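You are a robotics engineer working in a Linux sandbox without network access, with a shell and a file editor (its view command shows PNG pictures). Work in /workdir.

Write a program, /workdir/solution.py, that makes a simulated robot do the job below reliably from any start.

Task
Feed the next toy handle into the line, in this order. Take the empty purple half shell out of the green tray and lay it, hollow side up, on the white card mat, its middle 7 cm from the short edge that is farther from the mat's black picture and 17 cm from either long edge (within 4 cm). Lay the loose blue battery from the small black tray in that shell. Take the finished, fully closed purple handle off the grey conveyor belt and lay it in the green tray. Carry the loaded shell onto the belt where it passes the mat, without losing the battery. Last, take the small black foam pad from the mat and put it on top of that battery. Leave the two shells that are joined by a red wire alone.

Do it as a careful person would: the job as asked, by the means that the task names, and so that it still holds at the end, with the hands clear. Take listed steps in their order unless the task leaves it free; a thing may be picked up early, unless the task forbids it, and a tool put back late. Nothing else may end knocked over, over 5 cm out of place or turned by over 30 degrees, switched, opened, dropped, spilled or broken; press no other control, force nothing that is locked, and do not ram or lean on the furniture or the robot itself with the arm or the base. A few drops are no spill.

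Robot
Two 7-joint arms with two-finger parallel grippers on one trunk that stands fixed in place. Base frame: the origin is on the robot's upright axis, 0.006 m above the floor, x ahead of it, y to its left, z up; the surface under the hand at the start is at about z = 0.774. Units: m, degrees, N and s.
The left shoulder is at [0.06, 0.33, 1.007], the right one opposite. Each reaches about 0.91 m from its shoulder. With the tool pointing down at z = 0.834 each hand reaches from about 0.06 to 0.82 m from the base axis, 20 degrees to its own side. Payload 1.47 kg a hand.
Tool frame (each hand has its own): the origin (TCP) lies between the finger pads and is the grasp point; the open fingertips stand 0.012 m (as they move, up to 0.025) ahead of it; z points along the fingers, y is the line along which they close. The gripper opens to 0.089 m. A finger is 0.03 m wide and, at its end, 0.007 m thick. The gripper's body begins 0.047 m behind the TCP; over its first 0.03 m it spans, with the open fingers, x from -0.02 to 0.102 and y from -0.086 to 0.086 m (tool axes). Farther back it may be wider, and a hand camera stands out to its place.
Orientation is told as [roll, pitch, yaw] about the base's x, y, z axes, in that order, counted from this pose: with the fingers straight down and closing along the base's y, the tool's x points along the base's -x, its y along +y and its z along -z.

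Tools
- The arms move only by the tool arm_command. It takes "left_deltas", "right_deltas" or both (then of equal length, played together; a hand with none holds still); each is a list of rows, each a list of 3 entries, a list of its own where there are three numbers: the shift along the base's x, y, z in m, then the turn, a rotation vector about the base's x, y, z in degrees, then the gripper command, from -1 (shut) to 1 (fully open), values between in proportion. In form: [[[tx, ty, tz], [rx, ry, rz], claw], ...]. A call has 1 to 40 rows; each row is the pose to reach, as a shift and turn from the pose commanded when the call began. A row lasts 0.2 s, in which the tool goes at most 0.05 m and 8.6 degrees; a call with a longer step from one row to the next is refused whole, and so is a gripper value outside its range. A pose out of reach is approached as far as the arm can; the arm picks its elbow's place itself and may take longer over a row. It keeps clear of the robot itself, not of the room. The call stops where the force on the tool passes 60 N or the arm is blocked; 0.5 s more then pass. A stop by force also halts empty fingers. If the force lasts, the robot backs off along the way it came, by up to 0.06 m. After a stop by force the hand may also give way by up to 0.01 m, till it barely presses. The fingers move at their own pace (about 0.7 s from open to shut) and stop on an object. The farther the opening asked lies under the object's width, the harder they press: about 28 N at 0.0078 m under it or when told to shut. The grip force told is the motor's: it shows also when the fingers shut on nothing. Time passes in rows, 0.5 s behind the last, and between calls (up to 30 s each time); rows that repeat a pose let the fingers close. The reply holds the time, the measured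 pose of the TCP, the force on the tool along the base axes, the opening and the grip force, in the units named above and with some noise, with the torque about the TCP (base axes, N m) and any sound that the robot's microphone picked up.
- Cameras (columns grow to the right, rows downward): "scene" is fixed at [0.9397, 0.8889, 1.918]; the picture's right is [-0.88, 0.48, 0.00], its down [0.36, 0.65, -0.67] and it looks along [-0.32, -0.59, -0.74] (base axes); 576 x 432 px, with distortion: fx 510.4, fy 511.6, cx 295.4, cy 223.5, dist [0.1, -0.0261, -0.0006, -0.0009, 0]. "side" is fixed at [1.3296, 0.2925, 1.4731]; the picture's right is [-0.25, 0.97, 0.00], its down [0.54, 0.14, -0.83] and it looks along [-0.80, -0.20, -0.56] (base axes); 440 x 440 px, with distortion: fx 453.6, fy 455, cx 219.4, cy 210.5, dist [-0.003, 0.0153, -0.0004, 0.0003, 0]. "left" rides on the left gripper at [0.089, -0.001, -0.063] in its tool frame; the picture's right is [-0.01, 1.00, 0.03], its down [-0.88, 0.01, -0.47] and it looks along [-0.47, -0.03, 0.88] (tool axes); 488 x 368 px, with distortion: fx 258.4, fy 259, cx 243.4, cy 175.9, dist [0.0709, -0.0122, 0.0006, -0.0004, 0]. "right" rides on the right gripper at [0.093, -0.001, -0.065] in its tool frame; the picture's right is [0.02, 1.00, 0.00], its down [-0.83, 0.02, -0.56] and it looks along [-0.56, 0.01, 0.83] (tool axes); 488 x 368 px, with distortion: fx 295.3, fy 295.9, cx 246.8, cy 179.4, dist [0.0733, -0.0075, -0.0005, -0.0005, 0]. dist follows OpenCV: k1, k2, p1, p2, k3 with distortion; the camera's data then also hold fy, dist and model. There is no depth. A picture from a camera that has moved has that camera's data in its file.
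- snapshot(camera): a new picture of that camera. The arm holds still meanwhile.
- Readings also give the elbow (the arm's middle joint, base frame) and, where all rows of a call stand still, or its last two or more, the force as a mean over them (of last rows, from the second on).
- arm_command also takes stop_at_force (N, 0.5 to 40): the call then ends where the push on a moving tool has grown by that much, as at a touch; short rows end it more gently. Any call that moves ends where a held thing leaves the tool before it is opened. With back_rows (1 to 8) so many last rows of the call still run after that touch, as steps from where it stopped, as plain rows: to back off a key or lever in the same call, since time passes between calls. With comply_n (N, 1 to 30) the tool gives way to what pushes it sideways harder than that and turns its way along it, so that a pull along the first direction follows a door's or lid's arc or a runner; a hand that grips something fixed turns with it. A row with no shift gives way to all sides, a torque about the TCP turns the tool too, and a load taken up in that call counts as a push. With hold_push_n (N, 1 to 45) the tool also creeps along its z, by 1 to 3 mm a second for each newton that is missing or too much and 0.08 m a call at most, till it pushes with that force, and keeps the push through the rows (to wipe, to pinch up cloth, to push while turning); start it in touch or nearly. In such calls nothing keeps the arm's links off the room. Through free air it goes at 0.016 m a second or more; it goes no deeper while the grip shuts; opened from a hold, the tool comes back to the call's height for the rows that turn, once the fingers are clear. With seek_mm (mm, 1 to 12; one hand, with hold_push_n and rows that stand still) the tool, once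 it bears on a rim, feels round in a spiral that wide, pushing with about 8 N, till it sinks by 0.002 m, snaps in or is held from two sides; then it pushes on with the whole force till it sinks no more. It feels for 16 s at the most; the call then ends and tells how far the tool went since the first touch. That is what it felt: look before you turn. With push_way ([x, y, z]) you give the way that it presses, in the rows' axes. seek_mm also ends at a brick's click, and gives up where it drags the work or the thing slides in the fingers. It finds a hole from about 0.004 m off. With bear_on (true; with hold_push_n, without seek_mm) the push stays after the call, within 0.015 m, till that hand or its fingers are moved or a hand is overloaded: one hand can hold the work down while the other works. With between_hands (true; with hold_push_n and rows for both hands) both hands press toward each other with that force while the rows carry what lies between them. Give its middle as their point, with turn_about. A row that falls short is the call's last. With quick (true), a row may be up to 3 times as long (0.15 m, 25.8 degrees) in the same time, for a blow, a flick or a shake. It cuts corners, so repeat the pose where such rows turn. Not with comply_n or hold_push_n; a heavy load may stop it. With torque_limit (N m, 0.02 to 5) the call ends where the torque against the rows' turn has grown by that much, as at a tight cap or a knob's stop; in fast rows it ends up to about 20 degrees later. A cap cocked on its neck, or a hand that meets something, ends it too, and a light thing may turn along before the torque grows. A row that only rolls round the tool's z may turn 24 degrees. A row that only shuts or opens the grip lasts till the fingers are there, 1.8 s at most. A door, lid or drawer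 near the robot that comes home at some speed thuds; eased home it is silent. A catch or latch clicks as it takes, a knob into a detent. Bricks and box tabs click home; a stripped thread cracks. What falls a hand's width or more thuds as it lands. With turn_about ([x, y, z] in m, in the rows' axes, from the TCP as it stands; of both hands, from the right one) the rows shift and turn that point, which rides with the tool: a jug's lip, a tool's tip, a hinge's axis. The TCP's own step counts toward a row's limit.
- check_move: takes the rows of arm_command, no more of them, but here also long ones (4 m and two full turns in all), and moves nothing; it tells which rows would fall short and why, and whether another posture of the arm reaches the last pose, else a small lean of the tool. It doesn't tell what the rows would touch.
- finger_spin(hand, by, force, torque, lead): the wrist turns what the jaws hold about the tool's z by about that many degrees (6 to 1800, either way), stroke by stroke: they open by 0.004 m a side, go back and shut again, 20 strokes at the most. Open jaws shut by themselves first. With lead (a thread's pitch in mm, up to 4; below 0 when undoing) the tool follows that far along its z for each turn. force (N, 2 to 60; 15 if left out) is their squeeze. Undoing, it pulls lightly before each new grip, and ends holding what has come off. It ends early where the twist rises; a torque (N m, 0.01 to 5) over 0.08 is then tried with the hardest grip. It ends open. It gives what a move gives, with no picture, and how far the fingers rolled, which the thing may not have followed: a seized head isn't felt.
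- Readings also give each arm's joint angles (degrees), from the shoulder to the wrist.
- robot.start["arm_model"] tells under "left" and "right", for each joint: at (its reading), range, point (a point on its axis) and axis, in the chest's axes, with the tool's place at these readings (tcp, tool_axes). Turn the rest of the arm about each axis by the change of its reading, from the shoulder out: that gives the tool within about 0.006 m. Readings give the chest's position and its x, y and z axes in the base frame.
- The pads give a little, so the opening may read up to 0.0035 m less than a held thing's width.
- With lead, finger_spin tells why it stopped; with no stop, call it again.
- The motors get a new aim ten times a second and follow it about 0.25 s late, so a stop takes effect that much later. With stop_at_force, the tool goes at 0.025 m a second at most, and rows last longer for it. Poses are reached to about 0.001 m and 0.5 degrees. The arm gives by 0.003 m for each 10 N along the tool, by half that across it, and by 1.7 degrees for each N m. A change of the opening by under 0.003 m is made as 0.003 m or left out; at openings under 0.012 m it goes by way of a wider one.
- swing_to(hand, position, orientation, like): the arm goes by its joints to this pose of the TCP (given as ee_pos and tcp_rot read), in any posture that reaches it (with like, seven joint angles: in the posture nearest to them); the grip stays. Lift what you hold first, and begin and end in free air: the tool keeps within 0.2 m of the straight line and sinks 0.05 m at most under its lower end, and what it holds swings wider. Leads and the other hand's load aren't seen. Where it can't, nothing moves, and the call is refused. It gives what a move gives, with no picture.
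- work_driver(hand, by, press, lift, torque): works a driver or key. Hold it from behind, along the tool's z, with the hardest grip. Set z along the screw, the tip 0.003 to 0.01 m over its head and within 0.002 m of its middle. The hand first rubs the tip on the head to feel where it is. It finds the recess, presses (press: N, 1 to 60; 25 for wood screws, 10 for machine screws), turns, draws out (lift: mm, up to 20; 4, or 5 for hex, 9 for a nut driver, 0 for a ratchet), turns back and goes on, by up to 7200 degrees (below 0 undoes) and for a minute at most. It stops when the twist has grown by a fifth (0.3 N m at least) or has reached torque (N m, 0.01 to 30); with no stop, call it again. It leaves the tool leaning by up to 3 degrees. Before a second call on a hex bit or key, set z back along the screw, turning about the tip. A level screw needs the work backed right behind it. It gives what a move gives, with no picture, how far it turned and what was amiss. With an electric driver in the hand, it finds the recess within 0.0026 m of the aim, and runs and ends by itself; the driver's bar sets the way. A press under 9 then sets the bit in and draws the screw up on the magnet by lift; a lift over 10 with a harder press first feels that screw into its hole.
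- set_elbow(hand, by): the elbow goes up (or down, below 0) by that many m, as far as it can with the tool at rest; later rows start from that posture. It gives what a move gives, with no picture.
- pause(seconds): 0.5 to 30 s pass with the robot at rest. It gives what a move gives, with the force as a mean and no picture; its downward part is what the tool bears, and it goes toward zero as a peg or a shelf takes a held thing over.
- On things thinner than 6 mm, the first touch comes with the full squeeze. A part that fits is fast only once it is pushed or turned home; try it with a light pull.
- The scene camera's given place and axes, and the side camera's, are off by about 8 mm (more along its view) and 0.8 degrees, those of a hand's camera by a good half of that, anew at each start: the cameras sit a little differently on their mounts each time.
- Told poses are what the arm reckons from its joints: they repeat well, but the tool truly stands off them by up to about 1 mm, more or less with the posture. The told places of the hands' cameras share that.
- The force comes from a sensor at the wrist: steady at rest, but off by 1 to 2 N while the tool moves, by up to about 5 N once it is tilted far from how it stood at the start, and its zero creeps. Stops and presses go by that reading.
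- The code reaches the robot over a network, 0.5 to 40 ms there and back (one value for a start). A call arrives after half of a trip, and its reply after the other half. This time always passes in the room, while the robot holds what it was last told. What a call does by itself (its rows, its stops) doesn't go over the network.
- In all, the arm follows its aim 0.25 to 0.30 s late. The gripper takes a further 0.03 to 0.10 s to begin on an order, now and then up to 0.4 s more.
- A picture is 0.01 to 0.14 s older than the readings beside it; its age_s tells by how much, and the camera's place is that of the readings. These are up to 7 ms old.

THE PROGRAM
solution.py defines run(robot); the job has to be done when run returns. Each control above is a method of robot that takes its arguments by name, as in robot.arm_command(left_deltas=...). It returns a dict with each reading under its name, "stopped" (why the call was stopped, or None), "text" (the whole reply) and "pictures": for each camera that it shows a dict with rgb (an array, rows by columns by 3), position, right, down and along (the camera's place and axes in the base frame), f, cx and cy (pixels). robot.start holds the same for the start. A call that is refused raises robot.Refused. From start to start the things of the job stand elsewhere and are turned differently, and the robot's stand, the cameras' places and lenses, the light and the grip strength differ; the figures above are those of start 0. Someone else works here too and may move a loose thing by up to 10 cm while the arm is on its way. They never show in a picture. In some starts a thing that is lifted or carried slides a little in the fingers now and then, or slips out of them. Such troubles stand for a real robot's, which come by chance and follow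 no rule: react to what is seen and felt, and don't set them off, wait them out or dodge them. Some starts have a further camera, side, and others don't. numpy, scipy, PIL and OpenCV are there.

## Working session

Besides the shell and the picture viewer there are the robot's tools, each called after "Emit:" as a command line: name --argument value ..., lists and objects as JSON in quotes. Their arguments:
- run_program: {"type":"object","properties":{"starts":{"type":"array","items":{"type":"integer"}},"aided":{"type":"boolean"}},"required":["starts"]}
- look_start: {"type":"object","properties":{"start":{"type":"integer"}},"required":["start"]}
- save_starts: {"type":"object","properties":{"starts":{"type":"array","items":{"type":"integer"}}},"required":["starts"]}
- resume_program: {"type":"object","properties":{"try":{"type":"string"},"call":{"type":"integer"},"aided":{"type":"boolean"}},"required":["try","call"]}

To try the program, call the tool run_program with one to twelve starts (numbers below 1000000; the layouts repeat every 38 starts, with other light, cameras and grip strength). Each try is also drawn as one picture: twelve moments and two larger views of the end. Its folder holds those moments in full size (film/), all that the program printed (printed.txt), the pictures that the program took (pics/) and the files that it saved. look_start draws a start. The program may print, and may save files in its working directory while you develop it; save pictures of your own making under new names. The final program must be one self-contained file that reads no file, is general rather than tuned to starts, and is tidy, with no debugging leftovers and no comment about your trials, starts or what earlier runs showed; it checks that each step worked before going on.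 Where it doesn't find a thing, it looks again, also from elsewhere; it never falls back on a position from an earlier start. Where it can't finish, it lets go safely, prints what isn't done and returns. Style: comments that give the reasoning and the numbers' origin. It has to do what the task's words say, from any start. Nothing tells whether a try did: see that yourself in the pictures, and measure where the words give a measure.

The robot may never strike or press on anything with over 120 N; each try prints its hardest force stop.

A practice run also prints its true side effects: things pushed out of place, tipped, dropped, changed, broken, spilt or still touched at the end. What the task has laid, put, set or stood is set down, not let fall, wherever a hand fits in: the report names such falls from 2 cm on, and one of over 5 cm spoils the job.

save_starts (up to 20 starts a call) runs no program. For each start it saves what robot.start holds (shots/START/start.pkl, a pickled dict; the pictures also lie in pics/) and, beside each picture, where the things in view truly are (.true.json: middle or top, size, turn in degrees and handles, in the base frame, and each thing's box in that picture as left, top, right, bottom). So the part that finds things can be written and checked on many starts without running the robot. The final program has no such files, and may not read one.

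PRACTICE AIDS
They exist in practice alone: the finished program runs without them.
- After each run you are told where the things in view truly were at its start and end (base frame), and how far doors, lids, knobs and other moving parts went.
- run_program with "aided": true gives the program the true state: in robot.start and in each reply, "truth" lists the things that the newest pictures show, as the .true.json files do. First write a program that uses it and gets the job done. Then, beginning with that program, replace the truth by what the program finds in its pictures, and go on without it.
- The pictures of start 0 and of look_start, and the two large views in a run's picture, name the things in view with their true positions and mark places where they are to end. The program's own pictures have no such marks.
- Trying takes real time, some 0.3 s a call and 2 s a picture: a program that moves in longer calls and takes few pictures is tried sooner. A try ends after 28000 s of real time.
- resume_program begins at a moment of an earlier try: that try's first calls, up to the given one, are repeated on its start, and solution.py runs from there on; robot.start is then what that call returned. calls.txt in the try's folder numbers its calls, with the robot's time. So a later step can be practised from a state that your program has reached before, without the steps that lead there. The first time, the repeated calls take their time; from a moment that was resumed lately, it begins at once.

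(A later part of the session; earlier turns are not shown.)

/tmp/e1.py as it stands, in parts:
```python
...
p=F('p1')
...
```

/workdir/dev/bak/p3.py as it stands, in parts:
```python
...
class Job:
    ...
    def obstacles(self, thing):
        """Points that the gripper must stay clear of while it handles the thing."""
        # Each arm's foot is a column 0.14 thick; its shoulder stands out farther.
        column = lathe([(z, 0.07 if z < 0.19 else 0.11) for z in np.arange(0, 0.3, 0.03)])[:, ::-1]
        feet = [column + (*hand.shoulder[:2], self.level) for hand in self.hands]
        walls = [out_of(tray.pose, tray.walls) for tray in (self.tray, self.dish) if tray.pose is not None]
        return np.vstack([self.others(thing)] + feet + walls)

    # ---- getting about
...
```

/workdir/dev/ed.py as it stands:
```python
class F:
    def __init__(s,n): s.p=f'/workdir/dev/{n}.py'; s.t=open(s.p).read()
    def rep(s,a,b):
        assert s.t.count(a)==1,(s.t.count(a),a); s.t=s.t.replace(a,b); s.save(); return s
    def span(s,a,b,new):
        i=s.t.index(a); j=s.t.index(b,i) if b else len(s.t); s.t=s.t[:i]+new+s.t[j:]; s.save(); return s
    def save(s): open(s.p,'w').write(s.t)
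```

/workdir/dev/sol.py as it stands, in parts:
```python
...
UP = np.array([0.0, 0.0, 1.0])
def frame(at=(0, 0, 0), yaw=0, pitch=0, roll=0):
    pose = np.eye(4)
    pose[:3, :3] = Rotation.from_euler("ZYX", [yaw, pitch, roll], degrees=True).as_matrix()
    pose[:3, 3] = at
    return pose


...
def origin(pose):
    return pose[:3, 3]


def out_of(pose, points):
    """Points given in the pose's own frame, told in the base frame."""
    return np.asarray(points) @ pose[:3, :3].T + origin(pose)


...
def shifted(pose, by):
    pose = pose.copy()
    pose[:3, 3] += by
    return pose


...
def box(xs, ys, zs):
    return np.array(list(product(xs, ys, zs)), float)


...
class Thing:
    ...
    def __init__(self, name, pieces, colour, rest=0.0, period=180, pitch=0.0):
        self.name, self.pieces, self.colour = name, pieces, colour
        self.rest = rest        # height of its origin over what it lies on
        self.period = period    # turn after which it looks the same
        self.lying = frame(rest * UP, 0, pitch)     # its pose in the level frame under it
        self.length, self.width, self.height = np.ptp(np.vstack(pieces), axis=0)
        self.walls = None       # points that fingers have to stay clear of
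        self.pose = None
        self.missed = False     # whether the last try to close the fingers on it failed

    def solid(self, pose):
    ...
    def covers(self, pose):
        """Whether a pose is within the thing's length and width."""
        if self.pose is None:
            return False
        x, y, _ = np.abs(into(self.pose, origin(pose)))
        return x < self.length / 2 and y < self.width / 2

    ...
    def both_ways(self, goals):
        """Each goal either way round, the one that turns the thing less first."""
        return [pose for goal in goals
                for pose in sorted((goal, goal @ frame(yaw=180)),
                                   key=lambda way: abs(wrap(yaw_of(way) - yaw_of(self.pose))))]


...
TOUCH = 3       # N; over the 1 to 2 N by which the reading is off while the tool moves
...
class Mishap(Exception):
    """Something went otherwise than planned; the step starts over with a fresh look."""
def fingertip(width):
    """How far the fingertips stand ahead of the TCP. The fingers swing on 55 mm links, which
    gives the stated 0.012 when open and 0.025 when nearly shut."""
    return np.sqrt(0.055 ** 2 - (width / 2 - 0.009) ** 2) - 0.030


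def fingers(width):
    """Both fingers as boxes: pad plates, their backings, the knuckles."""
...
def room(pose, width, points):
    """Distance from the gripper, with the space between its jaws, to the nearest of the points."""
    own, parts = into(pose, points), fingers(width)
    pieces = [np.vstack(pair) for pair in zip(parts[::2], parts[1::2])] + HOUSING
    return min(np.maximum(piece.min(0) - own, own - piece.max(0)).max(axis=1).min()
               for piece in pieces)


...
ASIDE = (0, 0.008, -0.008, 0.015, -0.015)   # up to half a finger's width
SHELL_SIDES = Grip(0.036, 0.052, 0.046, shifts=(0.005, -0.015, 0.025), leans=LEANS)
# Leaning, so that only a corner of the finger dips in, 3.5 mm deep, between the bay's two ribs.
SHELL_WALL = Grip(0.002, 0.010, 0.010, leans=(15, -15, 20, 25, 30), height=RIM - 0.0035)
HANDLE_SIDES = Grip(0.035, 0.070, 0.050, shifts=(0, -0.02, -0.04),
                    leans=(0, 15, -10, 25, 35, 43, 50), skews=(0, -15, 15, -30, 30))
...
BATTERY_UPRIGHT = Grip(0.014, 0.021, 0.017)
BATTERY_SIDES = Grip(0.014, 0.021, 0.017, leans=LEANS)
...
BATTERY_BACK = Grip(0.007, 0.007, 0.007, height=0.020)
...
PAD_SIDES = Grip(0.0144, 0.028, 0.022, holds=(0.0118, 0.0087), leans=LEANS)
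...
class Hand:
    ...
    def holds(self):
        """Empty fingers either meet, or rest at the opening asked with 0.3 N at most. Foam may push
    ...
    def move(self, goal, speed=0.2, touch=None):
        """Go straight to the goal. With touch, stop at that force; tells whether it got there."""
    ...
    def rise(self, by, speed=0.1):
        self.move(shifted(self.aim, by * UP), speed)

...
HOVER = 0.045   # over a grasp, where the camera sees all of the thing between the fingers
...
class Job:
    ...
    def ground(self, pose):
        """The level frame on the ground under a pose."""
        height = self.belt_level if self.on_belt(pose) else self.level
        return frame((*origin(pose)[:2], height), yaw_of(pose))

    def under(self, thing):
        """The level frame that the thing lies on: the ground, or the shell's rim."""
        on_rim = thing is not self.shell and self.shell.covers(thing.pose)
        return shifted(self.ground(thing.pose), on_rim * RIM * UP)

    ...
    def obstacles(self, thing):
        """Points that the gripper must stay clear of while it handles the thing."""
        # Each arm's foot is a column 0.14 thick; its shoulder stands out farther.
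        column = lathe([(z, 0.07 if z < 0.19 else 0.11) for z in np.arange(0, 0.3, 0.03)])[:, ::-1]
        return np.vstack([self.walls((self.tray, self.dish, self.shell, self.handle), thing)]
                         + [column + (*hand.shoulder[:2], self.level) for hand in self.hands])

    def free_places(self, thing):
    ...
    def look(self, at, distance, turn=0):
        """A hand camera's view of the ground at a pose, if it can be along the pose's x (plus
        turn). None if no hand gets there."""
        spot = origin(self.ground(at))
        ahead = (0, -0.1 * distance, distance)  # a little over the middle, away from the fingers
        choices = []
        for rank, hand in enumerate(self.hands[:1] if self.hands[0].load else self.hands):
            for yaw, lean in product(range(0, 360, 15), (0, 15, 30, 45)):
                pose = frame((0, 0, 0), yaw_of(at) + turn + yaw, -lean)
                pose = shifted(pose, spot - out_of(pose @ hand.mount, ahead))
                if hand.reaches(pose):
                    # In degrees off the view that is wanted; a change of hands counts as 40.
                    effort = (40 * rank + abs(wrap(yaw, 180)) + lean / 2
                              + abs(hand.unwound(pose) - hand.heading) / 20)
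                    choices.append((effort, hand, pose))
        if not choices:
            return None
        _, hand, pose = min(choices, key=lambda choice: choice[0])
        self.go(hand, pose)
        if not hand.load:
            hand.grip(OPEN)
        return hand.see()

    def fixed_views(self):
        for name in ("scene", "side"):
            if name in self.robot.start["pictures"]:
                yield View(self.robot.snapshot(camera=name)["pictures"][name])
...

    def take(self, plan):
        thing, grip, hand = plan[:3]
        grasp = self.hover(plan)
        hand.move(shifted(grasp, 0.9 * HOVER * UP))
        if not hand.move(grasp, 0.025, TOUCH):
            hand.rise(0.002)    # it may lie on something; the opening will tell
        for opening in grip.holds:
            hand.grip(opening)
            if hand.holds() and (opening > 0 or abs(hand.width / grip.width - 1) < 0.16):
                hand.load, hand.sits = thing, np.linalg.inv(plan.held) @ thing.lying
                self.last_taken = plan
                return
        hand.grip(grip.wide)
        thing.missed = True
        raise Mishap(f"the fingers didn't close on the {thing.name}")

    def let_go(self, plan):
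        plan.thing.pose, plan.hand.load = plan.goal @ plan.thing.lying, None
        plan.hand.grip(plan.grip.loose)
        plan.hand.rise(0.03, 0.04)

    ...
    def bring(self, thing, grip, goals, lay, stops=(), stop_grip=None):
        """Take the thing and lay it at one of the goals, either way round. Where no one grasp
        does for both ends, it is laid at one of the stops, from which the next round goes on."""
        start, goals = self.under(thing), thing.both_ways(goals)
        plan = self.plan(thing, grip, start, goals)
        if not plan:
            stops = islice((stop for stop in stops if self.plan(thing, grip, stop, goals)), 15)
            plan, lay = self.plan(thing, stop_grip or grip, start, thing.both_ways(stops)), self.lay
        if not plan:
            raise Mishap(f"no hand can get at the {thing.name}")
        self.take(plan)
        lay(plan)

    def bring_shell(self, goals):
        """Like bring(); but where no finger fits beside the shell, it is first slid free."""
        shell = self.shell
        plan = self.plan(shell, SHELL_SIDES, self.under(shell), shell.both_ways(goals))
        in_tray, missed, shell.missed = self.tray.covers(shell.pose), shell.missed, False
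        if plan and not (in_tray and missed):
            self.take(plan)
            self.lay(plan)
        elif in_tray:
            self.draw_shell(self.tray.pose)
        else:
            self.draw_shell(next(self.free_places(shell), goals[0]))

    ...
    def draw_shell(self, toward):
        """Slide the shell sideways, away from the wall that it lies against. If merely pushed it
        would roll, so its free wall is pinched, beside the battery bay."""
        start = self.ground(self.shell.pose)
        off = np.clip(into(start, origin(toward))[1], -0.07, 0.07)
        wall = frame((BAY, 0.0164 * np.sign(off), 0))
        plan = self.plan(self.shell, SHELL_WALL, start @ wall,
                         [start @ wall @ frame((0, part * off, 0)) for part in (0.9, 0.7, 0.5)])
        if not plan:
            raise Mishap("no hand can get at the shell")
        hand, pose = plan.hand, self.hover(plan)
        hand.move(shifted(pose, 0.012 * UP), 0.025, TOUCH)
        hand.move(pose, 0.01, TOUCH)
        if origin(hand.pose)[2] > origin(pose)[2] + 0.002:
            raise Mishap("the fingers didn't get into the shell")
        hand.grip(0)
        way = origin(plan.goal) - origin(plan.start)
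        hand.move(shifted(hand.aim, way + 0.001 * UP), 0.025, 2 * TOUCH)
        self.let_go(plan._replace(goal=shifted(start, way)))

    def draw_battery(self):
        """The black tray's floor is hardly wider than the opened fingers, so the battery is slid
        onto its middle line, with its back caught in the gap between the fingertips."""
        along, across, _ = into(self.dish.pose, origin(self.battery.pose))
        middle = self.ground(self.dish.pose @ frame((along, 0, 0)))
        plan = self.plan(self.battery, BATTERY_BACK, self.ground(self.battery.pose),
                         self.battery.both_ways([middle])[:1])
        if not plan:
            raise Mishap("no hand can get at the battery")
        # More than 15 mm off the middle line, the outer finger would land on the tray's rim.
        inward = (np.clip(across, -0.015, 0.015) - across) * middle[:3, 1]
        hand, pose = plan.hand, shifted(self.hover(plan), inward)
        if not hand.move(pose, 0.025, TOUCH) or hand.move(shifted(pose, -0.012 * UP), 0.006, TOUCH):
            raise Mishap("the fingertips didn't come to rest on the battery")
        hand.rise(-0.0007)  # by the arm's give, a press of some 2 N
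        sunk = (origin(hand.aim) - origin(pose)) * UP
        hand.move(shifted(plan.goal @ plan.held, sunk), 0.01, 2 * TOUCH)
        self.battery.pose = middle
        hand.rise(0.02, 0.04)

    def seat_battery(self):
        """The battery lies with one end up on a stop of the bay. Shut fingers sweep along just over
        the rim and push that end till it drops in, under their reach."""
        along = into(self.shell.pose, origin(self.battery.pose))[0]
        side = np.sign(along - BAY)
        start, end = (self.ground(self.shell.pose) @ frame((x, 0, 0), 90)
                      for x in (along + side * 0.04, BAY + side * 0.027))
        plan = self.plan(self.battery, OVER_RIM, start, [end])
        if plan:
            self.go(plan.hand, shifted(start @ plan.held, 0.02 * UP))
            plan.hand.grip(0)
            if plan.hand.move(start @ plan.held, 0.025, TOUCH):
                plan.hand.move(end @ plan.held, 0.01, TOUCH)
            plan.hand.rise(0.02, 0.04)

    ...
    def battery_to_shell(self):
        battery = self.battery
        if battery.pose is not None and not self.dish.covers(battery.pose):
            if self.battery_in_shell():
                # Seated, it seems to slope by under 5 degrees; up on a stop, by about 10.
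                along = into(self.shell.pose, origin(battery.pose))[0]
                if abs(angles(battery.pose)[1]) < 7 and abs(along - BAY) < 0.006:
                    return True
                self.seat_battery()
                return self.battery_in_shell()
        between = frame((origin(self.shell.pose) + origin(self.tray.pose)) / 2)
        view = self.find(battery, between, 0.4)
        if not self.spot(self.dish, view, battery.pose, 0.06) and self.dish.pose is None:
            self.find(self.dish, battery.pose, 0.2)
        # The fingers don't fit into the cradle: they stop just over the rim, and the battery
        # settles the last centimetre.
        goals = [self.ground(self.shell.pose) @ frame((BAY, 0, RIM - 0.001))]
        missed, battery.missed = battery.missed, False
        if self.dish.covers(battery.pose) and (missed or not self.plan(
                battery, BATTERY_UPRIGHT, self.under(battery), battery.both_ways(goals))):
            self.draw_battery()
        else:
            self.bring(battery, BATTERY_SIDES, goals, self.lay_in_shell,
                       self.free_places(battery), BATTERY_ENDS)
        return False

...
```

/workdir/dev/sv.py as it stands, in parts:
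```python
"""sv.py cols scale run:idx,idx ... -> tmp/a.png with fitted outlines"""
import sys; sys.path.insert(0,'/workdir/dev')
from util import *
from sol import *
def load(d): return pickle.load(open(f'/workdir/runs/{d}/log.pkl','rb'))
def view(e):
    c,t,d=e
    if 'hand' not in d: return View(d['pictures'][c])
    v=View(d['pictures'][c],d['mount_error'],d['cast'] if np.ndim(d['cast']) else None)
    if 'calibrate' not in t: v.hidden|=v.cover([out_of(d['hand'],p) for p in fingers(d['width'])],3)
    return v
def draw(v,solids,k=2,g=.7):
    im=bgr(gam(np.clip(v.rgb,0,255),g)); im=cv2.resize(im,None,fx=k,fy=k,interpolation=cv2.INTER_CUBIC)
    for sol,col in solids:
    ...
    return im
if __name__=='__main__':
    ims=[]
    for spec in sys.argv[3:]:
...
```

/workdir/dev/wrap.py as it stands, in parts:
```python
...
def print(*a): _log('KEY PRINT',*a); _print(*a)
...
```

Emit:
run_program --starts '[3828,3829,3830,3831]' --aided true

```text
start 3828: the program ran to its end; ended at 234 s after 172 calls; force stops 1, the hardest at 60 N; side effects: shell was dropped, not set down; picture: runs/034_start3828/film.png
truly, at the start (base frame, m): spare back shell middle [0.336, -0.394, 0.796], turned 85.0 degrees; card mat top [0.428, 0.203, 0.788], turned -95.0 degrees; spare battery middle [0.383, -0.114, 0.795], turned 114.0 degrees; finished handle number eleven middle [0.761, 0.015, 0.802], turned -72.0 degrees; shell tray top [0.355, -0.337, 0.788], turned 85.0 degrees; conveyor belt top [0.745, 0.118, 0.785], turned -97.0 degrees; foam pad middle [0.482, 0.29, 0.793]; wire tool rest middle [0.41, -0.2, 0.813], turned -97.0 degrees; shell tray middle [0.355, -0.337, 0.809], turned 85.0 degrees; toy handle number one minus button middle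 [0.404, 0.129, 0.809], slid to -0.0 (shut 0.0, open 0.001); toy handle number one plus button middle [0.417, 0.128, 0.809], slid to -0.0 (shut 0.0, open 0.001); toy handle number one mode button middle [0.43, 0.128, 0.81], slid to -0.0 (shut 0.0, open 0.001); toy handle number one power button middle [0.446, 0.127, 0.811], slid to -0.0 (shut 0.0, open 0.001); small parts tray middle [0.415, -0.114, 0.795], turned -88.0 degrees; start button middle [0.37, -0.496, 0.854], slid to -0.0 (shut 0.0, open 0.004); front shell middle [0.423, 0.128, 0.799], turned -92.0 degrees
truly, at the end (base frame, m): spare back shell middle [0.37, -0.156, 0.794], turned 81.0 degrees; card mat top [0.428, 0.203, 0.788], turned -95.0 degrees; spare battery middle [0.387, -0.116, 0.795], turned 90.0 degrees; finished handle number eleven middle [0.761, 0.015, 0.802], turned -72.0 degrees; shell tray top [0.355, -0.338, 0.788], turned 85.0 degrees; conveyor belt top [0.745, 0.118, 0.785], turned -97.0 degrees; foam pad middle [0.482, 0.29, 0.793]; direction switch middle [0.353, -0.64, 0.859], turned to -30.0 degrees (shut -30.0, open 30.0); main switch middle [0.347, -0.69, 0.859], turned to 45.0 degrees (shut -45.0, open 45.0); speed dial middle [0.359, -0.591, 0.859], turned to 0.0 degrees (shut -90.0, open 90.0); emergency stop knob middle [0.398, -0.691, 0.87], slid to 0.0 (shut 0.0, open 0.008); stop button middle [0.366, -0.536, 0.854], slid to -0.0 (shut 0.0, open 0.004); reset button middle [0.412, -0.577, 0.854], slid to -0.0 (shut 0.0, open 0.004); start button middle [0.37, -0.496, 0.854], slid to -0.0 (shut 0.0, open 0.004); crumpled wad of tape middle [0.332, 0.488, 0.839], turned -25.0 degrees; round parts dish middle [0.494, 0.712, 0.844], turned -97.0 degrees
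truly, parts that move: toy handle number one minus button slides from 0 (shut) to 1 (open) mm: -0 at the start, -0 to -0 on the way, -0 at the end; toy handle number one plus button slides from 0 (shut) to 1 (open) mm: -0 at the start, -0 to -0 on the way, -0 at the end; toy handle number one mode button slides from 0 (shut) to 1 (open) mm: -0 at the start, -0 to -0 on the way, -0 at the end; toy handle number one power button slides from 0 (shut) to 1 (open) mm: -0 at the start, -0 to -0 on the way, -0 at the end; start button slides from 0 (shut) to 4 (open) mm: -0 at the start, -0 to -0 on the way, -0 at the end; stop button slides from 0 (shut) to 4 (open) mm: -0 at the start, -0 to -0 on the way, -0 at the end; direction switch turns from -30 (shut) to 30 (open) degrees: -30 at the start, -30 to -30 on the way, -30 at the end; main switch turns from -45 (shut) to 45 (open) degrees: 45 at the start, 45 to 45 on the way, 45 at the end
Trying again: the shell slipped out of the fingers
Trying again: the fingers didn't close on the shell
Trying again: the fingers didn't close on the shell
Trying again: the fingers didn't close on the shell
While getting clear: the left arm was held up
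Trying again: the fingers didn't close on the shell
Trying again: the fingers didn't close on the shell
Trying again: the fingers didn't close on the shell
Trying again: the fingers didn't close on the shell
Not done: lay the empty shell on the mat; lay the battery in the shell; lay the finished handle in the green tray; carry the loaded shell onto the belt; put the foam pad on the battery

start 3829: the program ran to its end; ended at 398 s after 286 calls; force stops 0; side effects: none; picture: runs/034_start3829/film.png
truly, at the start (base frame, m): spare back shell middle [0.466, -0.231, 0.791], turned -77.0 degrees; card mat top [0.386, 0.265, 0.783], turned -86.0 degrees; spare battery middle [0.407, -0.039, 0.791], turned 108.0 degrees; finished handle number eleven middle [0.749, 0.143, 0.798], turned -48.0 degrees; shell tray top [0.465, -0.291, 0.784], turned -77.0 degrees; conveyor belt top [0.714, 0.234, 0.781], turned -88.0 degrees; foam pad middle [0.426, 0.36, 0.789]; wire tool rest middle [0.457, -0.133, 0.809], turned -77.0 degrees; shell tray middle [0.465, -0.291, 0.804], turned -77.0 degrees; toy handle number one minus button middle [0.375, 0.189, 0.805], slid to -0.0 (shut 0.0, open 0.001); toy handle number one plus button middle [0.388, 0.19, 0.805], slid to -0.0 (shut 0.0, open 0.001); toy handle number one mode button middle [0.401, 0.192, 0.806], slid to -0.0 (shut 0.0, open 0.001); toy handle number one power button middle [0.416, 0.194, 0.806], slid to -0.0 (shut 0.0, open 0.001); front shell middle [0.394, 0.191, 0.795], turned -83.0 degrees; start button middle [0.444, -0.434, 0.849], slid to -0.0 (shut 0.0, open 0.004); battery lead middle [0.37, 0.211, 0.793]
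truly, at the end (base frame, m): spare back shell middle [0.709, 0.239, 0.788], turned -176.0 degrees; card mat top [0.386, 0.265, 0.783], turned -86.0 degrees; spare battery middle [0.709, 0.227, 0.79], turned 4.0 degrees; finished handle number eleven middle [0.457, -0.289, 0.801], turned -104.0 degrees; shell tray top [0.465, -0.291, 0.784], turned -77.0 degrees; conveyor belt top [0.714, 0.234, 0.781], turned -88.0 degrees; foam pad middle [0.712, 0.223, 0.803]; crumpled wad of tape middle [0.246, 0.531, 0.835], turned -16.0 degrees; main switch middle [0.452, -0.628, 0.855], turned to 45.0 degrees (shut -45.0, open 45.0); round parts dish middle [0.369, 0.779, 0.84], turned -88.0 degrees; foam tray middle [0.378, 0.657, 0.807], turned -84.0 degrees; direction switch middle [0.45, -0.578, 0.855], turned to -30.0 degrees (shut -30.0, open 30.0); speed dial middle [0.448, -0.528, 0.855], turned to 0.0 degrees (shut -90.0, open 90.0); emergency stop knob middle [0.503, -0.621, 0.865], slid to 0.0 (shut 0.0, open 0.008); flat strip of tape middle [0.248, 0.503, 0.784], turned -103.0 degrees; stop button middle [0.446, -0.473, 0.849], slid to -0.0 (shut 0.0, open 0.004)
truly, parts that move: toy handle number one minus button slides from 0 (shut) to 1 (open) mm: -0 at the start, -0 to -0 on the way, -0 at the end; toy handle number one plus button slides from 0 (shut) to 1 (open) mm: -0 at the start, -0 to -0 on the way, -0 at the end; toy handle number one mode button slides from 0 (shut) to 1 (open) mm: -0 at the start, -0 to -0 on the way, -0 at the end; toy handle number one power button slides from 0 (shut) to 1 (open) mm: -0 at the start, -0 to -0 on the way, -0 at the end; start button slides from 0 (shut) to 4 (open) mm: -0 at the start, -0 to -0 on the way, -0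 at the end; stop button slides from 0 (shut) to 4 (open) mm: -0 at the start, -0 to -0 on the way, -0 at the end; reset button slides from 0 (shut) to 4 (open) mm: -0 at the start, -0 to -0 on the way, -0 at the end; main switch turns from -45 (shut) to 45 (open) degrees: 45 at the start, 45 to 45 on the way, 45 at the end
Trying again: the shell slipped out of the fingers
Trying again: the battery slipped out of the fingers
Trying again: the handle slipped out of the fingers
Trying again: the shell slipped out of the fingers
Trying again: the pad slipped out of the fingers
All steps are done.

start 3830: the program ran to its end; ended at 399 s after 271 calls; force stops 0; side effects: none; picture: runs/034_start3830/film.png
truly, at the start (base frame, m): spare back shell middle [0.317, -0.17, 0.799], turned -83.0 degrees; card mat top [0.353, 0.324, 0.791], turned -83.0 degrees; spare battery middle [0.381, 0.015, 0.798], turned 100.0 degrees; finished handle number eleven middle [0.703, 0.218, 0.805], turned -59.0 degrees; shell tray top [0.31, -0.229, 0.791], turned -83.0 degrees; conveyor belt top [0.681, 0.31, 0.788], turned -85.0 degrees; foam pad middle [0.387, 0.421, 0.797]; wire tool rest middle [0.43, -0.068, 0.816], turned -80.0 degrees; small parts tray middle [0.402, 0.011, 0.798], turned -79.0 degrees; toy handle number one minus button middle [0.346, 0.247, 0.812], slid to -0.0 (shut 0.0, open 0.001); toy handle number one plus button middle [0.359, 0.249, 0.813], slid to -0.0 (shut 0.0, open 0.001); toy handle number one mode button middle [0.372, 0.252, 0.813], slid to -0.0 (shut 0.0, open 0.001); toy handle number one power button middle [0.387, 0.254, 0.814], slid to -0.0 (shut 0.0, open 0.001); shell tray middle [0.31, -0.229, 0.812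], turned -83.0 degrees; front shell middle [0.365, 0.25, 0.802], turned -80.0 degrees; battery lead middle [0.339, 0.269, 0.801]
truly, at the end (base frame, m): spare back shell middle [0.68, 0.316, 0.796], turned -173.0 degrees; card mat top [0.353, 0.324, 0.791], turned -83.0 degrees; spare battery middle [0.681, 0.306, 0.798], turned 7.0 degrees; finished handle number eleven middle [0.314, -0.23, 0.808], turned -83.0 degrees; shell tray top [0.31, -0.229, 0.791], turned -83.0 degrees; conveyor belt top [0.681, 0.31, 0.788], turned -85.0 degrees; foam pad middle [0.683, 0.301, 0.81]; crumpled wad of tape middle [0.198, 0.582, 0.842], turned -13.0 degrees; foam tray middle [0.324, 0.715, 0.815], turned -81.0 degrees; main switch middle [0.466, -0.565, 0.862], turned to 45.0 degrees (shut -45.0, open 45.0); round parts dish middle [0.308, 0.836, 0.848], turned -85.0 degrees; flat strip of tape middle [0.203, 0.554, 0.791], turned -99.0 degrees; direction switch middle [0.461, -0.515, 0.862], turned to -30.0 degrees (shut -30.0, open 30.0); emergency stop knob middle [0.516, -0.555, 0.873], slid to 0.0 (shut 0.0, open 0.008); speed dial middle [0.457, -0.465, 0.862], turned to 0.0 degrees (shut -90.0, open 90.0); padded hammer middle [0.382, 0.522, 0.808], turned 6.0 degrees
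truly, parts that move: toy handle number one minus button slides from 0 (shut) to 1 (open) mm: -0 at the start, -0 to -0 on the way, -0 at the end; toy handle number one plus button slides from 0 (shut) to 1 (open) mm: -0 at the start, -0 to -0 on the way, -0 at the end; toy handle number one mode button slides from 0 (shut) to 1 (open) mm: -0 at the start, -0 to -0 on the way, -0 at the end; toy handle number one power button slides from 0 (shut) to 1 (open) mm: -0 at the start, -0 to -0 on the way, -0 at the end; start button slides from 0 (shut) to 4 (open) mm: -0 at the start, -0 to -0 on the way, -0 at the end; stop button slides from 0 (shut) to 4 (open) mm: -0 at the start, -0 to -0 on the way, -0 at the end; reset button slides from 0 (shut) to 4 (open) mm: -0 at the start, -0 to -0 on the way, -0 at the end; main switch turns from -45 (shut) to 45 (open) degrees: 45 at the start, 45 to 45 on the way, 45 at the end
Trying again: the shell slipped out of the fingers
Trying again: the battery slipped out of the fingers
Trying again: the handle slipped out of the fingers
Trying again: the shell slipped out of the fingers
Trying again: the pad slipped out of the fingers
All steps are done.

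start 3831: the program ran to its end; ended at 393 s after 271 calls; force stops 0; side effects: none; picture: runs/034_start3831/film.png
truly, at the start (base frame, m): spare back shell middle [0.42, -0.251, 0.783], turned -93.0 degrees; card mat top [0.462, 0.258, 0.775], turned -92.0 degrees; spare battery middle [0.446, -0.049, 0.782], turned 104.0 degrees; finished handle number eleven middle [0.791, 0.093, 0.789], turned -66.0 degrees; shell tray top [0.403, -0.308, 0.775], turned -93.0 degrees; conveyor belt top [0.783, 0.188, 0.772], turned -94.0 degrees; foam pad middle [0.512, 0.348, 0.781]; wire tool rest middle [0.464, -0.149, 0.8], turned -103.0 degrees; toy handle number one plus button middle [0.455, 0.183, 0.797], slid to -0.0 (shut 0.0, open 0.001); toy handle number one minus button middle [0.442, 0.183, 0.796], slid to -0.0 (shut 0.0, open 0.001); toy handle number one mode button middle [0.468, 0.183, 0.797], slid to -0.0 (shut 0.0, open 0.001); toy handle number one power button middle [0.483, 0.184, 0.798], slid to -0.0 (shut 0.0, open 0.001); front shell middle [0.461, 0.183, 0.786], turned -89.0 degrees; battery lead middle [0.439, 0.206, 0.785]; battery middle [0.479, 0.228, 0.786], turned -85.0 degrees; toy handle number one middle [0.467, 0.227, 0.782], turned -85.0 degrees
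truly, at the end (base frame, m): spare back shell middle [0.729, 0.247, 0.78], turned -3.0 degrees; card mat top [0.462, 0.258, 0.775], turned -92.0 degrees; spare battery middle [0.73, 0.257, 0.782], turned 176.0 degrees; finished handle number eleven middle [0.408, -0.308, 0.792], turned -93.0 degrees; shell tray top [0.403, -0.308, 0.775], turned -93.0 degrees; conveyor belt top [0.783, 0.188, 0.772], turned -94.0 degrees; foam pad middle [0.729, 0.263, 0.794]; main switch middle [0.423, -0.637, 0.846], turned to 45.0 degrees (shut -45.0, open 45.0); direction switch middle [0.427, -0.587, 0.846], turned to -30.0 degrees (shut -30.0, open 30.0); crumpled wad of tape middle [0.353, 0.539, 0.826], turned -22.0 degrees; speed dial middle [0.43, -0.537, 0.846], turned to 0.0 degrees (shut -90.0, open 90.0); stop button middle [0.435, -0.483, 0.841], slid to -0.0 (shut 0.0, open 0.004); reset button middle [0.483, -0.521, 0.841], slid to -0.0 (shut 0.0, open 0.004); start button middle [0.438, -0.443, 0.841], slid to -0.0 (shut 0.0, open 0.004); round parts dish middle [0.505, 0.771, 0.832], turned -94.0 degrees; foam tray middle [0.5, 0.648, 0.799], turned -91.0 degrees
truly, parts that move: toy handle number one plus button slides from 0 (shut) to 1 (open) mm: -0 at the start, -0 to -0 on the way, -0 at the end; toy handle number one minus button slides from 0 (shut) to 1 (open) mm: -0 at the start, -0 to -0 on the way, -0 at the end; toy handle number one mode button slides from 0 (shut) to 1 (open) mm: -0 at the start, -0 to -0 on the way, -0 at the end; toy handle number one power button slides from 0 (shut) to 1 (open) mm: -0 at the start, -0 to -0 on the way, -0 at the end; start button slides from 0 (shut) to 4 (open) mm: -0 at the start, -0 to -0 on the way, -0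 at the end; stop button slides from 0 (shut) to 4 (open) mm: -0 at the start, -0 to -0 on the way, -0 at the end; reset button slides from 0 (shut) to 4 (open) mm: -0 at the start, -0 to -0 on the way, -0 at the end; main switch turns from -45 (shut) to 45 (open) degrees: 45 at the start, 45 to 45 on the way, 45 at the end
Trying again: the shell slipped out of the fingers
Trying again: the battery slipped out of the fingers
Trying again: the handle slipped out of the fingers
Trying again: the shell slipped out of the fingers
Trying again: the pad slipped out of the fingers
All steps are done.
```

```bash
cd /workdir && dev/key "" 16
```

```text
== 034_start3828: survey:T@64 shell_to_:F@229 stand_bac:T@234 
108:KEY INJECT slip shell [0.3705, -0.1763, 0.8983]
111:KEY PRINT Trying again: the shell slipped out of the fingers
131:KEY PRINT Trying again: the fingers didn't close on the shell
147:  stopped in row 2 (left hand): the force on the tool passed its limit at 60 N (the readings are from after the stop); the commanded pose is now the measured one
149:KEY PRINT Trying again: the fingers didn't close on the shell
166:KEY PRINT Trying again: the fingers didn't close on the shell
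168:KEY PRINT While getting clear: the left arm was held up
188:KEY PRINT Trying again: the fingers didn't close on the shell
205:KEY PRINT Trying again: the fingers didn't close on the shell
222:KEY PRINT Trying again: the fingers didn't close on the shell
239:KEY PRINT Trying again: the fingers didn't close on the shell
245:KEY PRINT Not done: lay the empty shell on the mat; lay the battery in the shell; lay the finished handle in the green tray; carry the loaded shell onto the belt; put
247:KEY END shell [ 318 -338   18] 2 bat [-10 -42  -8] 80 pad [ -40 -458  -10] None handle [-371 -386  -29]
== 034_start3829: survey:T@62 shell_to_:T@144 battery_t:T@199 handle_to:T@253 shell_to_:T@317 pad_to_ba:T@393 stand_bac:T@398 
106:KEY INJECT slip shell [0.4703, -0.2266, 0.8933]
109:KEY PRINT Trying again: the shell slipped out of the fingers
193:KEY INJECT slip battery [0.4058, -0.0501, 0.8534]
196:KEY PRINT Trying again: the battery slipped out of the fingers
254:KEY INJECT slip handle [0.6953, 0.0661, 0.8945]
257:KEY PRINT Trying again: the handle slipped out of the fingers
313:KEY INJECT slip shell [0.4051, 0.0762, 0.8537]
316:KEY PRINT Trying again: the shell slipped out of the fingers
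367:KEY INJECT slip pad [0.4257, 0.3603, 0.8537]
382:KEY PRINT Trying again: the pad slipped out of the fingers
433:KEY END shell [-6 -5 16] 2 bat [12 -1 -7] 24 pad [17  2  6] None handle [-10   5 -25]
== 034_start3830: survey:T@68 shell_to_:T@142 battery_t:T@202 handle_to:T@247 shell_to_:T@314 pad_to_ba:T@393 stand_bac:T@398 
110:KEY INJECT slip shell [0.3287, -0.2229, 0.8845]
113:KEY PRINT Trying again: the shell slipped out of the fingers
179:KEY INJECT slip battery [0.3824, 0.0084, 0.8476]
182:KEY PRINT Trying again: the battery slipped out of the fingers
234:KEY INJECT slip handle [0.7011, 0.2151, 0.8853]
237:KEY PRINT Trying again: the handle slipped out of the fingers
294:KEY INJECT slip shell [0.3868, 0.1369, 0.8618]
297:KEY PRINT Trying again: the shell slipped out of the fingers
349:KEY INJECT slip pad [0.5764, 0.3441, 0.8698]
364:KEY PRINT Trying again: the pad slipped out of the fingers
414:KEY END shell [-6  0 17] 2 bat [10  0 -7] 86 pad [16  1  5] None handle [  1  -1 -26]
== 034_start3831: survey:T@64 shell_to_:T@124 battery_t:T@179 handle_to:T@241 shell_to_:T@312 pad_to_ba:T@387 stand_bac:T@392 
104:KEY INJECT slip shell [0.4203, -0.3029, 0.8354]
107:KEY PRINT Trying again: the shell slipped out of the fingers
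169:KEY INJECT slip battery [0.445, -0.0615, 0.8162]
172:KEY PRINT Trying again: the battery slipped out of the fingers
228:KEY INJECT slip handle [0.6218, -0.0788, 0.8874]
231:KEY PRINT Trying again: the handle slipped out of the fingers
293:KEY INJECT slip shell [0.4575, 0.0676, 0.8441]
296:KEY PRINT Trying again: the shell slipped out of the fingers
347:KEY INJECT slip pad [0.5109, 0.3479, 0.8449]
362:KEY PRINT Trying again: the pad slipped out of the fingers
412:KEY END shell [-55 -58  17] 2 bat [10  0 -7] 90 pad [16  1  5] None handle [  2   0 -26]
```

```bash
cd /workdir && dev/lg 034_start3828 112,150 140; python3 dev/sv.py 2 1.3 034_start3828:15,16
```

```text
 r 102.6 n 4 [.3979 -.1567 .9829] [-3 0 0] w .0 22.7 F [-.1 .0 -.1] 
 r 104.1 n 2 [.3981 -.157 .9829] [-4 0 0] w .0889 .0 F [-.3 .1 -.3] 
snap 14 right shell_to_mat/find/find/look
 search shell .84 [ .372 -.165] .33 [ .286 -.158] .31 [ .458 -.173]
 fit shell q .92 [ .3695 -.1659 .8051] [172.8 -2.6 .1] err [-.8 -3.3 -4.2] -1.2
 r 105.5 n 4 [.4199 -.2442 1.0468] [0 0 0] w .0889 .1 F [.0 -.4 .2] 
 r 108.5 n 12 [.2803 -.6508 1.0469] [0 0 0] w .0889 .1 F [-.1 -.2 .4] 
 swing [-10.7 -23.3 -37.3 121.5 -14.2 77.7 -42.9] -> 110.2 [.4998 .3292 1.0466] [2.3 -7.8 -2.1 112.3 -.3 75.3 .4] 
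 l 114.9 n 21 [.3875 -.0831 .9224] [-156 0 0] w .0889 .1 F [-.1 .0 -.5] 
 l 116.5 n 5 [.3643 -.1656 .8981] [173 0 0] w .0889 .0 F [-.4 .0 -.3] 
 l 117.4 n 2 [.3648 -.1645 .8594] [173 0 0] w .0889 .0 F [-.3 .0 -.4] 
snap 15 left shell_to_mat/bring_shell/take/hover
 fit shell q .84 [ .3689 -.1669 .805 ] [172.3 -2.7 .2] err [-.3 -2.2 -4.3] -1.7
 l 118.8 n 2 [.3648 -.1646 .8596] [173 0 0] w .0517 .0 F [-.5 -.1 -.4] 
 l 119.7 n 2 [.3639 -.1662 .8558] [173 0 0] w .0517 .0 F [-.3 .1 -.2] 
 l 121.9 n 10 [.364 -.1666 .8267] [172 0 0] w .0517 .3 F [-.1 .1 .3] T TOUCH
 l 122.9 n 2 [.3643 -.1664 .8287] [172 0 0] w .0517 .1 F [-.3 .1 -.3] 
 l 124.2 n 2 [.3641 -.1667 .8291] [172 0 0] w .0099 28.1 F [-.7 -.6 .9] 
 l 125.5 n 2 [.3642 -.1662 .8288] [172 0 0] w .0517 .1 F [-.2 .0 -.3] 
KEY PRINT Trying again: the fingers didn't close on the shell
 l 127.1 n 5 [.3639 -.166 .8974] [172 0 0] w .0517 .2 F [-.1 .0 -.2] 
 l 128.4 n 4 [.3413 -.1467 .9749] [172 0 0] w .0521 .1 F [-.2 .1 -.1] 
 l 129.8 n 2 [.3412 -.1468 .9747] [172 0 0] w .0889 .0 F [-.2 .1 -.3] 
snap 16 left shell_to_mat/find/find/look
 search shell .69 [ .365 -.159] .29 [ .279 -.152] .25 [ .451 -.174]
 fit shell q .98 [ .3676 -.1599 .8047] [170.5 -2.5 . ] err [ 3.3 -3.8 -.6] -1.5
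 l 134.6 n 21 [.3601 -.1567 .9077] [-33 0 0] w .0889 .0 F [-.2 -.1 -.1] 
 l 135.9 n 4 [.3627 -.1587 .8979] [-9 0 0] w .0889 .1 F [-.4 .0 -.3] 
 l 136.8 n 2 [.3628 -.1579 .8602] [-9 0 0] w .0889 .0 F [-.1 .2 .0] 
snap 17 left shell_to_mat/bring_shell/take/hover
 fit shell q .81 [ .3674 -.1599 .8043] [171.2 -2.6 . ] err [ 3.6 -3.7 -1. ] -.8
 l 138.2 n 2 [.3629 -.1581 .8604] [-9 0 0] w .0521 .1 F [-.1 .2 -.3] 
 l 139.2 n 2 [.3621 -.1587 .8554] [-9 0 0] w .0517 .0 F [-.2 .0 -.2] 
 l 141.3 n 10 [.3628 -.159 .8265] [-9 0 0] w .0521 .6 F [-.1 .1 .6] T TOUCH
 l 142.3 n 2 [.3626 -.1587 .8286] [-9 0 0] w .0521 .2 F [-.2 -.1 -.3] 
 l 143.5 n 2 [.3631 -.161 .8326] [-9 0 0] w .0049 26.4 F [1.1 -1.6 2.7] KEY stopped in row 2 (left hand): the force on the tool passed its l
 l 144.8 n 2 [.3619 -.1608 .83] [-9 0 0] w .0524 .0 F [-.2 -.1 -.3] 
KEY PRINT Trying again: the fingers didn't close on the shell
 l 146.3 n 5 [.3618 -.1606 .8965] [-9 0 0] w .0524 .0 F [-.1 .2 -.3] 
```

View /workdir/tmp/a.png

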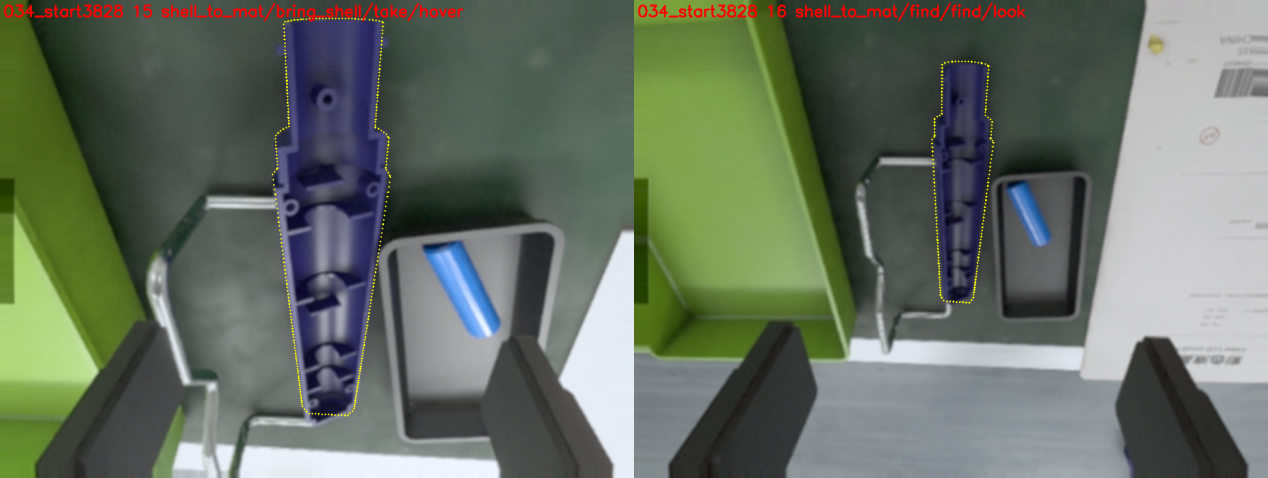

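```bash
cd /workdir/dev && python3 - <<'EOF'
from ed import F
F('p1').rep('''        self.pose = None
        self.missed = False     # whether the last try to close the fingers on it failed
''','''        self.snags = []         # where the fingertips were in failed tries to take it
        self.pose = None
''')
F('p2').rep("shifts=(0.005, -0.015, 0.025), leans","shifts=(0.005, 0.025, -0.015, 0.045), leans")
F('p3').rep('''        return np.vstack([self.walls((self.tray, self.dish, self.shell, self.handle), thing)]
                         + [column + (*hand.shoulder[:2], self.level) for hand in self.hands])
''','''        feet = [column + (*hand.shoulder[:2], self.level) for hand in self.hands]
        walls = self.walls((self.tray, self.dish, self.shell, self.handle), thing)
        return np.vstack([walls] + feet + thing.snags)
''').span('''    def take(self, plan):''','''    def let_go''','''    def take(self, plan):
        thing, grip, hand = plan[:3]
        grasp = self.hover(plan)
        hand.move(shifted(grasp, 0.9 * HOVER * UP))
        if not hand.move(grasp, 0.025, TOUCH):
            hand.rise(0.002)    # the tips move ahead as they close
        # Stopped just short, it may lie on something; stopped high, a finger has landed on a rim.
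        if origin(hand.pose)[2] - origin(grasp)[2] < 0.6 * thing.height:
            for opening in grip.holds:
                hand.grip(opening)
                if hand.holds() and (opening > 0 or abs(hand.width / grip.width - 1) < 0.16):
                    hand.load, hand.sits = thing, np.linalg.inv(plan.held) @ thing.lying
                    self.last_taken, thing.snags = plan, []
                    return
        hand.grip(grip.wide)
        tip = grip.wide / 2 + 0.004
        thing.snags.append(out_of(hand.pose, box((0,), (-tip, tip), (-fingertip(grip.wide),))))
        raise Mishap(f"the fingers didn't close on the {thing.name}")

''').rep('''        in_tray, missed, shell.missed = self.tray.covers(shell.pose), shell.missed, False
        if plan and not (in_tray and missed):
''','''        if plan:
''').rep("        elif in_tray:\n","        elif self.tray.covers(shell.pose):\n").rep('''        missed, battery.missed = battery.missed, False
        if self.dish.covers(battery.pose) and (missed or not self.plan(
                battery, BATTERY_UPRIGHT, self.under(battery), battery.both_ways(goals))):
''','''        if self.dish.covers(battery.pose) and not self.plan(
                battery, BATTERY_UPRIGHT, self.under(battery), battery.both_ways(goals)):
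''').rep('''        return None

    def hover(''','''        return None

    def last_plan(self, thing, grip, start, goals):
        """Like plan(), where no other way is left. The failed grasps then get another chance."""
        plan, thing.snags = self.plan(thing, grip, start, goals), []
        if not plan:
            raise Mishap(f"no hand can get at the {thing.name}")
        return plan

    def hover(''').rep('''            plan, lay = self.plan(thing, stop_grip or grip, start, thing.both_ways(stops)), self.lay
        if not plan:
            raise Mishap(f"no hand can get at the {thing.name}")
''','''            plan = self.last_plan(thing, stop_grip or grip, start, thing.both_ways(stops))
            lay = self.lay
''').rep('''        plan = self.plan(self.shell, SHELL_WALL, start @ wall,
                         [start @ wall @ frame((0, part * off, 0)) for part in (0.9, 0.7, 0.5)])
        if not plan:
            raise Mishap("no hand can get at the shell")
''','''        goals = [start @ wall @ frame((0, part * off, 0)) for part in (0.9, 0.7, 0.5)]
        plan = self.last_plan(self.shell, SHELL_WALL, start @ wall, goals)
''').rep('''        plan = self.plan(self.battery, BATTERY_BACK, self.ground(self.battery.pose),
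                         self.battery.both_ways([middle])[:1])
        if not plan:
            raise Mishap("no hand can get at the battery")
''','''        plan = self.last_plan(self.battery, BATTERY_BACK, self.ground(self.battery.pose),
                              self.battery.both_ways([middle])[:1])
''')
EOF
sed -i 's/^_SLIP=.*/_SLIP=0.5; _MOVE=1.0/' inj.py; ./mk wrap inj; python3 - <<'EOF'
from sol import *
for g in (SHELL_SIDES,BATTERY_SIDES,PAD_SIDES,HANDLE_SIDES):
    P=g.poses[0][0]; tip=g.wide/2+.004; s=out_of(P,box((0,),(-tip,tip),(-fingertip(g.wide),)))
    print([round(room(p[0],g.wide,s)*1e3,1) for p in g.poses[:16:2]])
EOF
```

```text
1270 dev/sol.py
[np.float64(1.0), np.float64(3.4), np.float64(5.0), np.float64(3.1), np.float64(7.9), np.float64(5.0), np.float64(4.2), np.float64(6.6)]
[np.float64(1.0), np.float64(3.4), np.float64(3.1), np.float64(4.1), np.float64(3.7)]
[np.float64(1.0), np.float64(3.4), np.float64(3.1), np.float64(4.1), np.float64(3.8)]
[np.float64(1.0), np.float64(3.9), np.float64(5.0), np.float64(3.2), np.float64(9.1), np.float64(25.0), np.float64(1.0), np.float64(1.0)]
```

```bash
cd /workdir/dev && python3 - <<'EOF'
from ed import F
F('p3').rep('''        tip = grip.wide / 2 + 0.004
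        thing.snags.append(out_of(hand.pose, box((0,), (-tip, tip), (-fingertip(grip.wide),))))
''','''        tips = [plate[::2].mean(axis=0) for plate in fingers(grip.wide)[:2]]
        thing.snags.append(out_of(hand.pose, tips))
''')
EOF
./mk wrap inj; python3 -c "
from sol import *
print([plate[::2].mean(axis=0) for plate in fingers(.052)[:2]])"
```

```text
1270 dev/sol.py
[array([ 0.        , -0.02965   , -0.02130679]), array([ 0.        ,  0.02965   , -0.02130679])]
```

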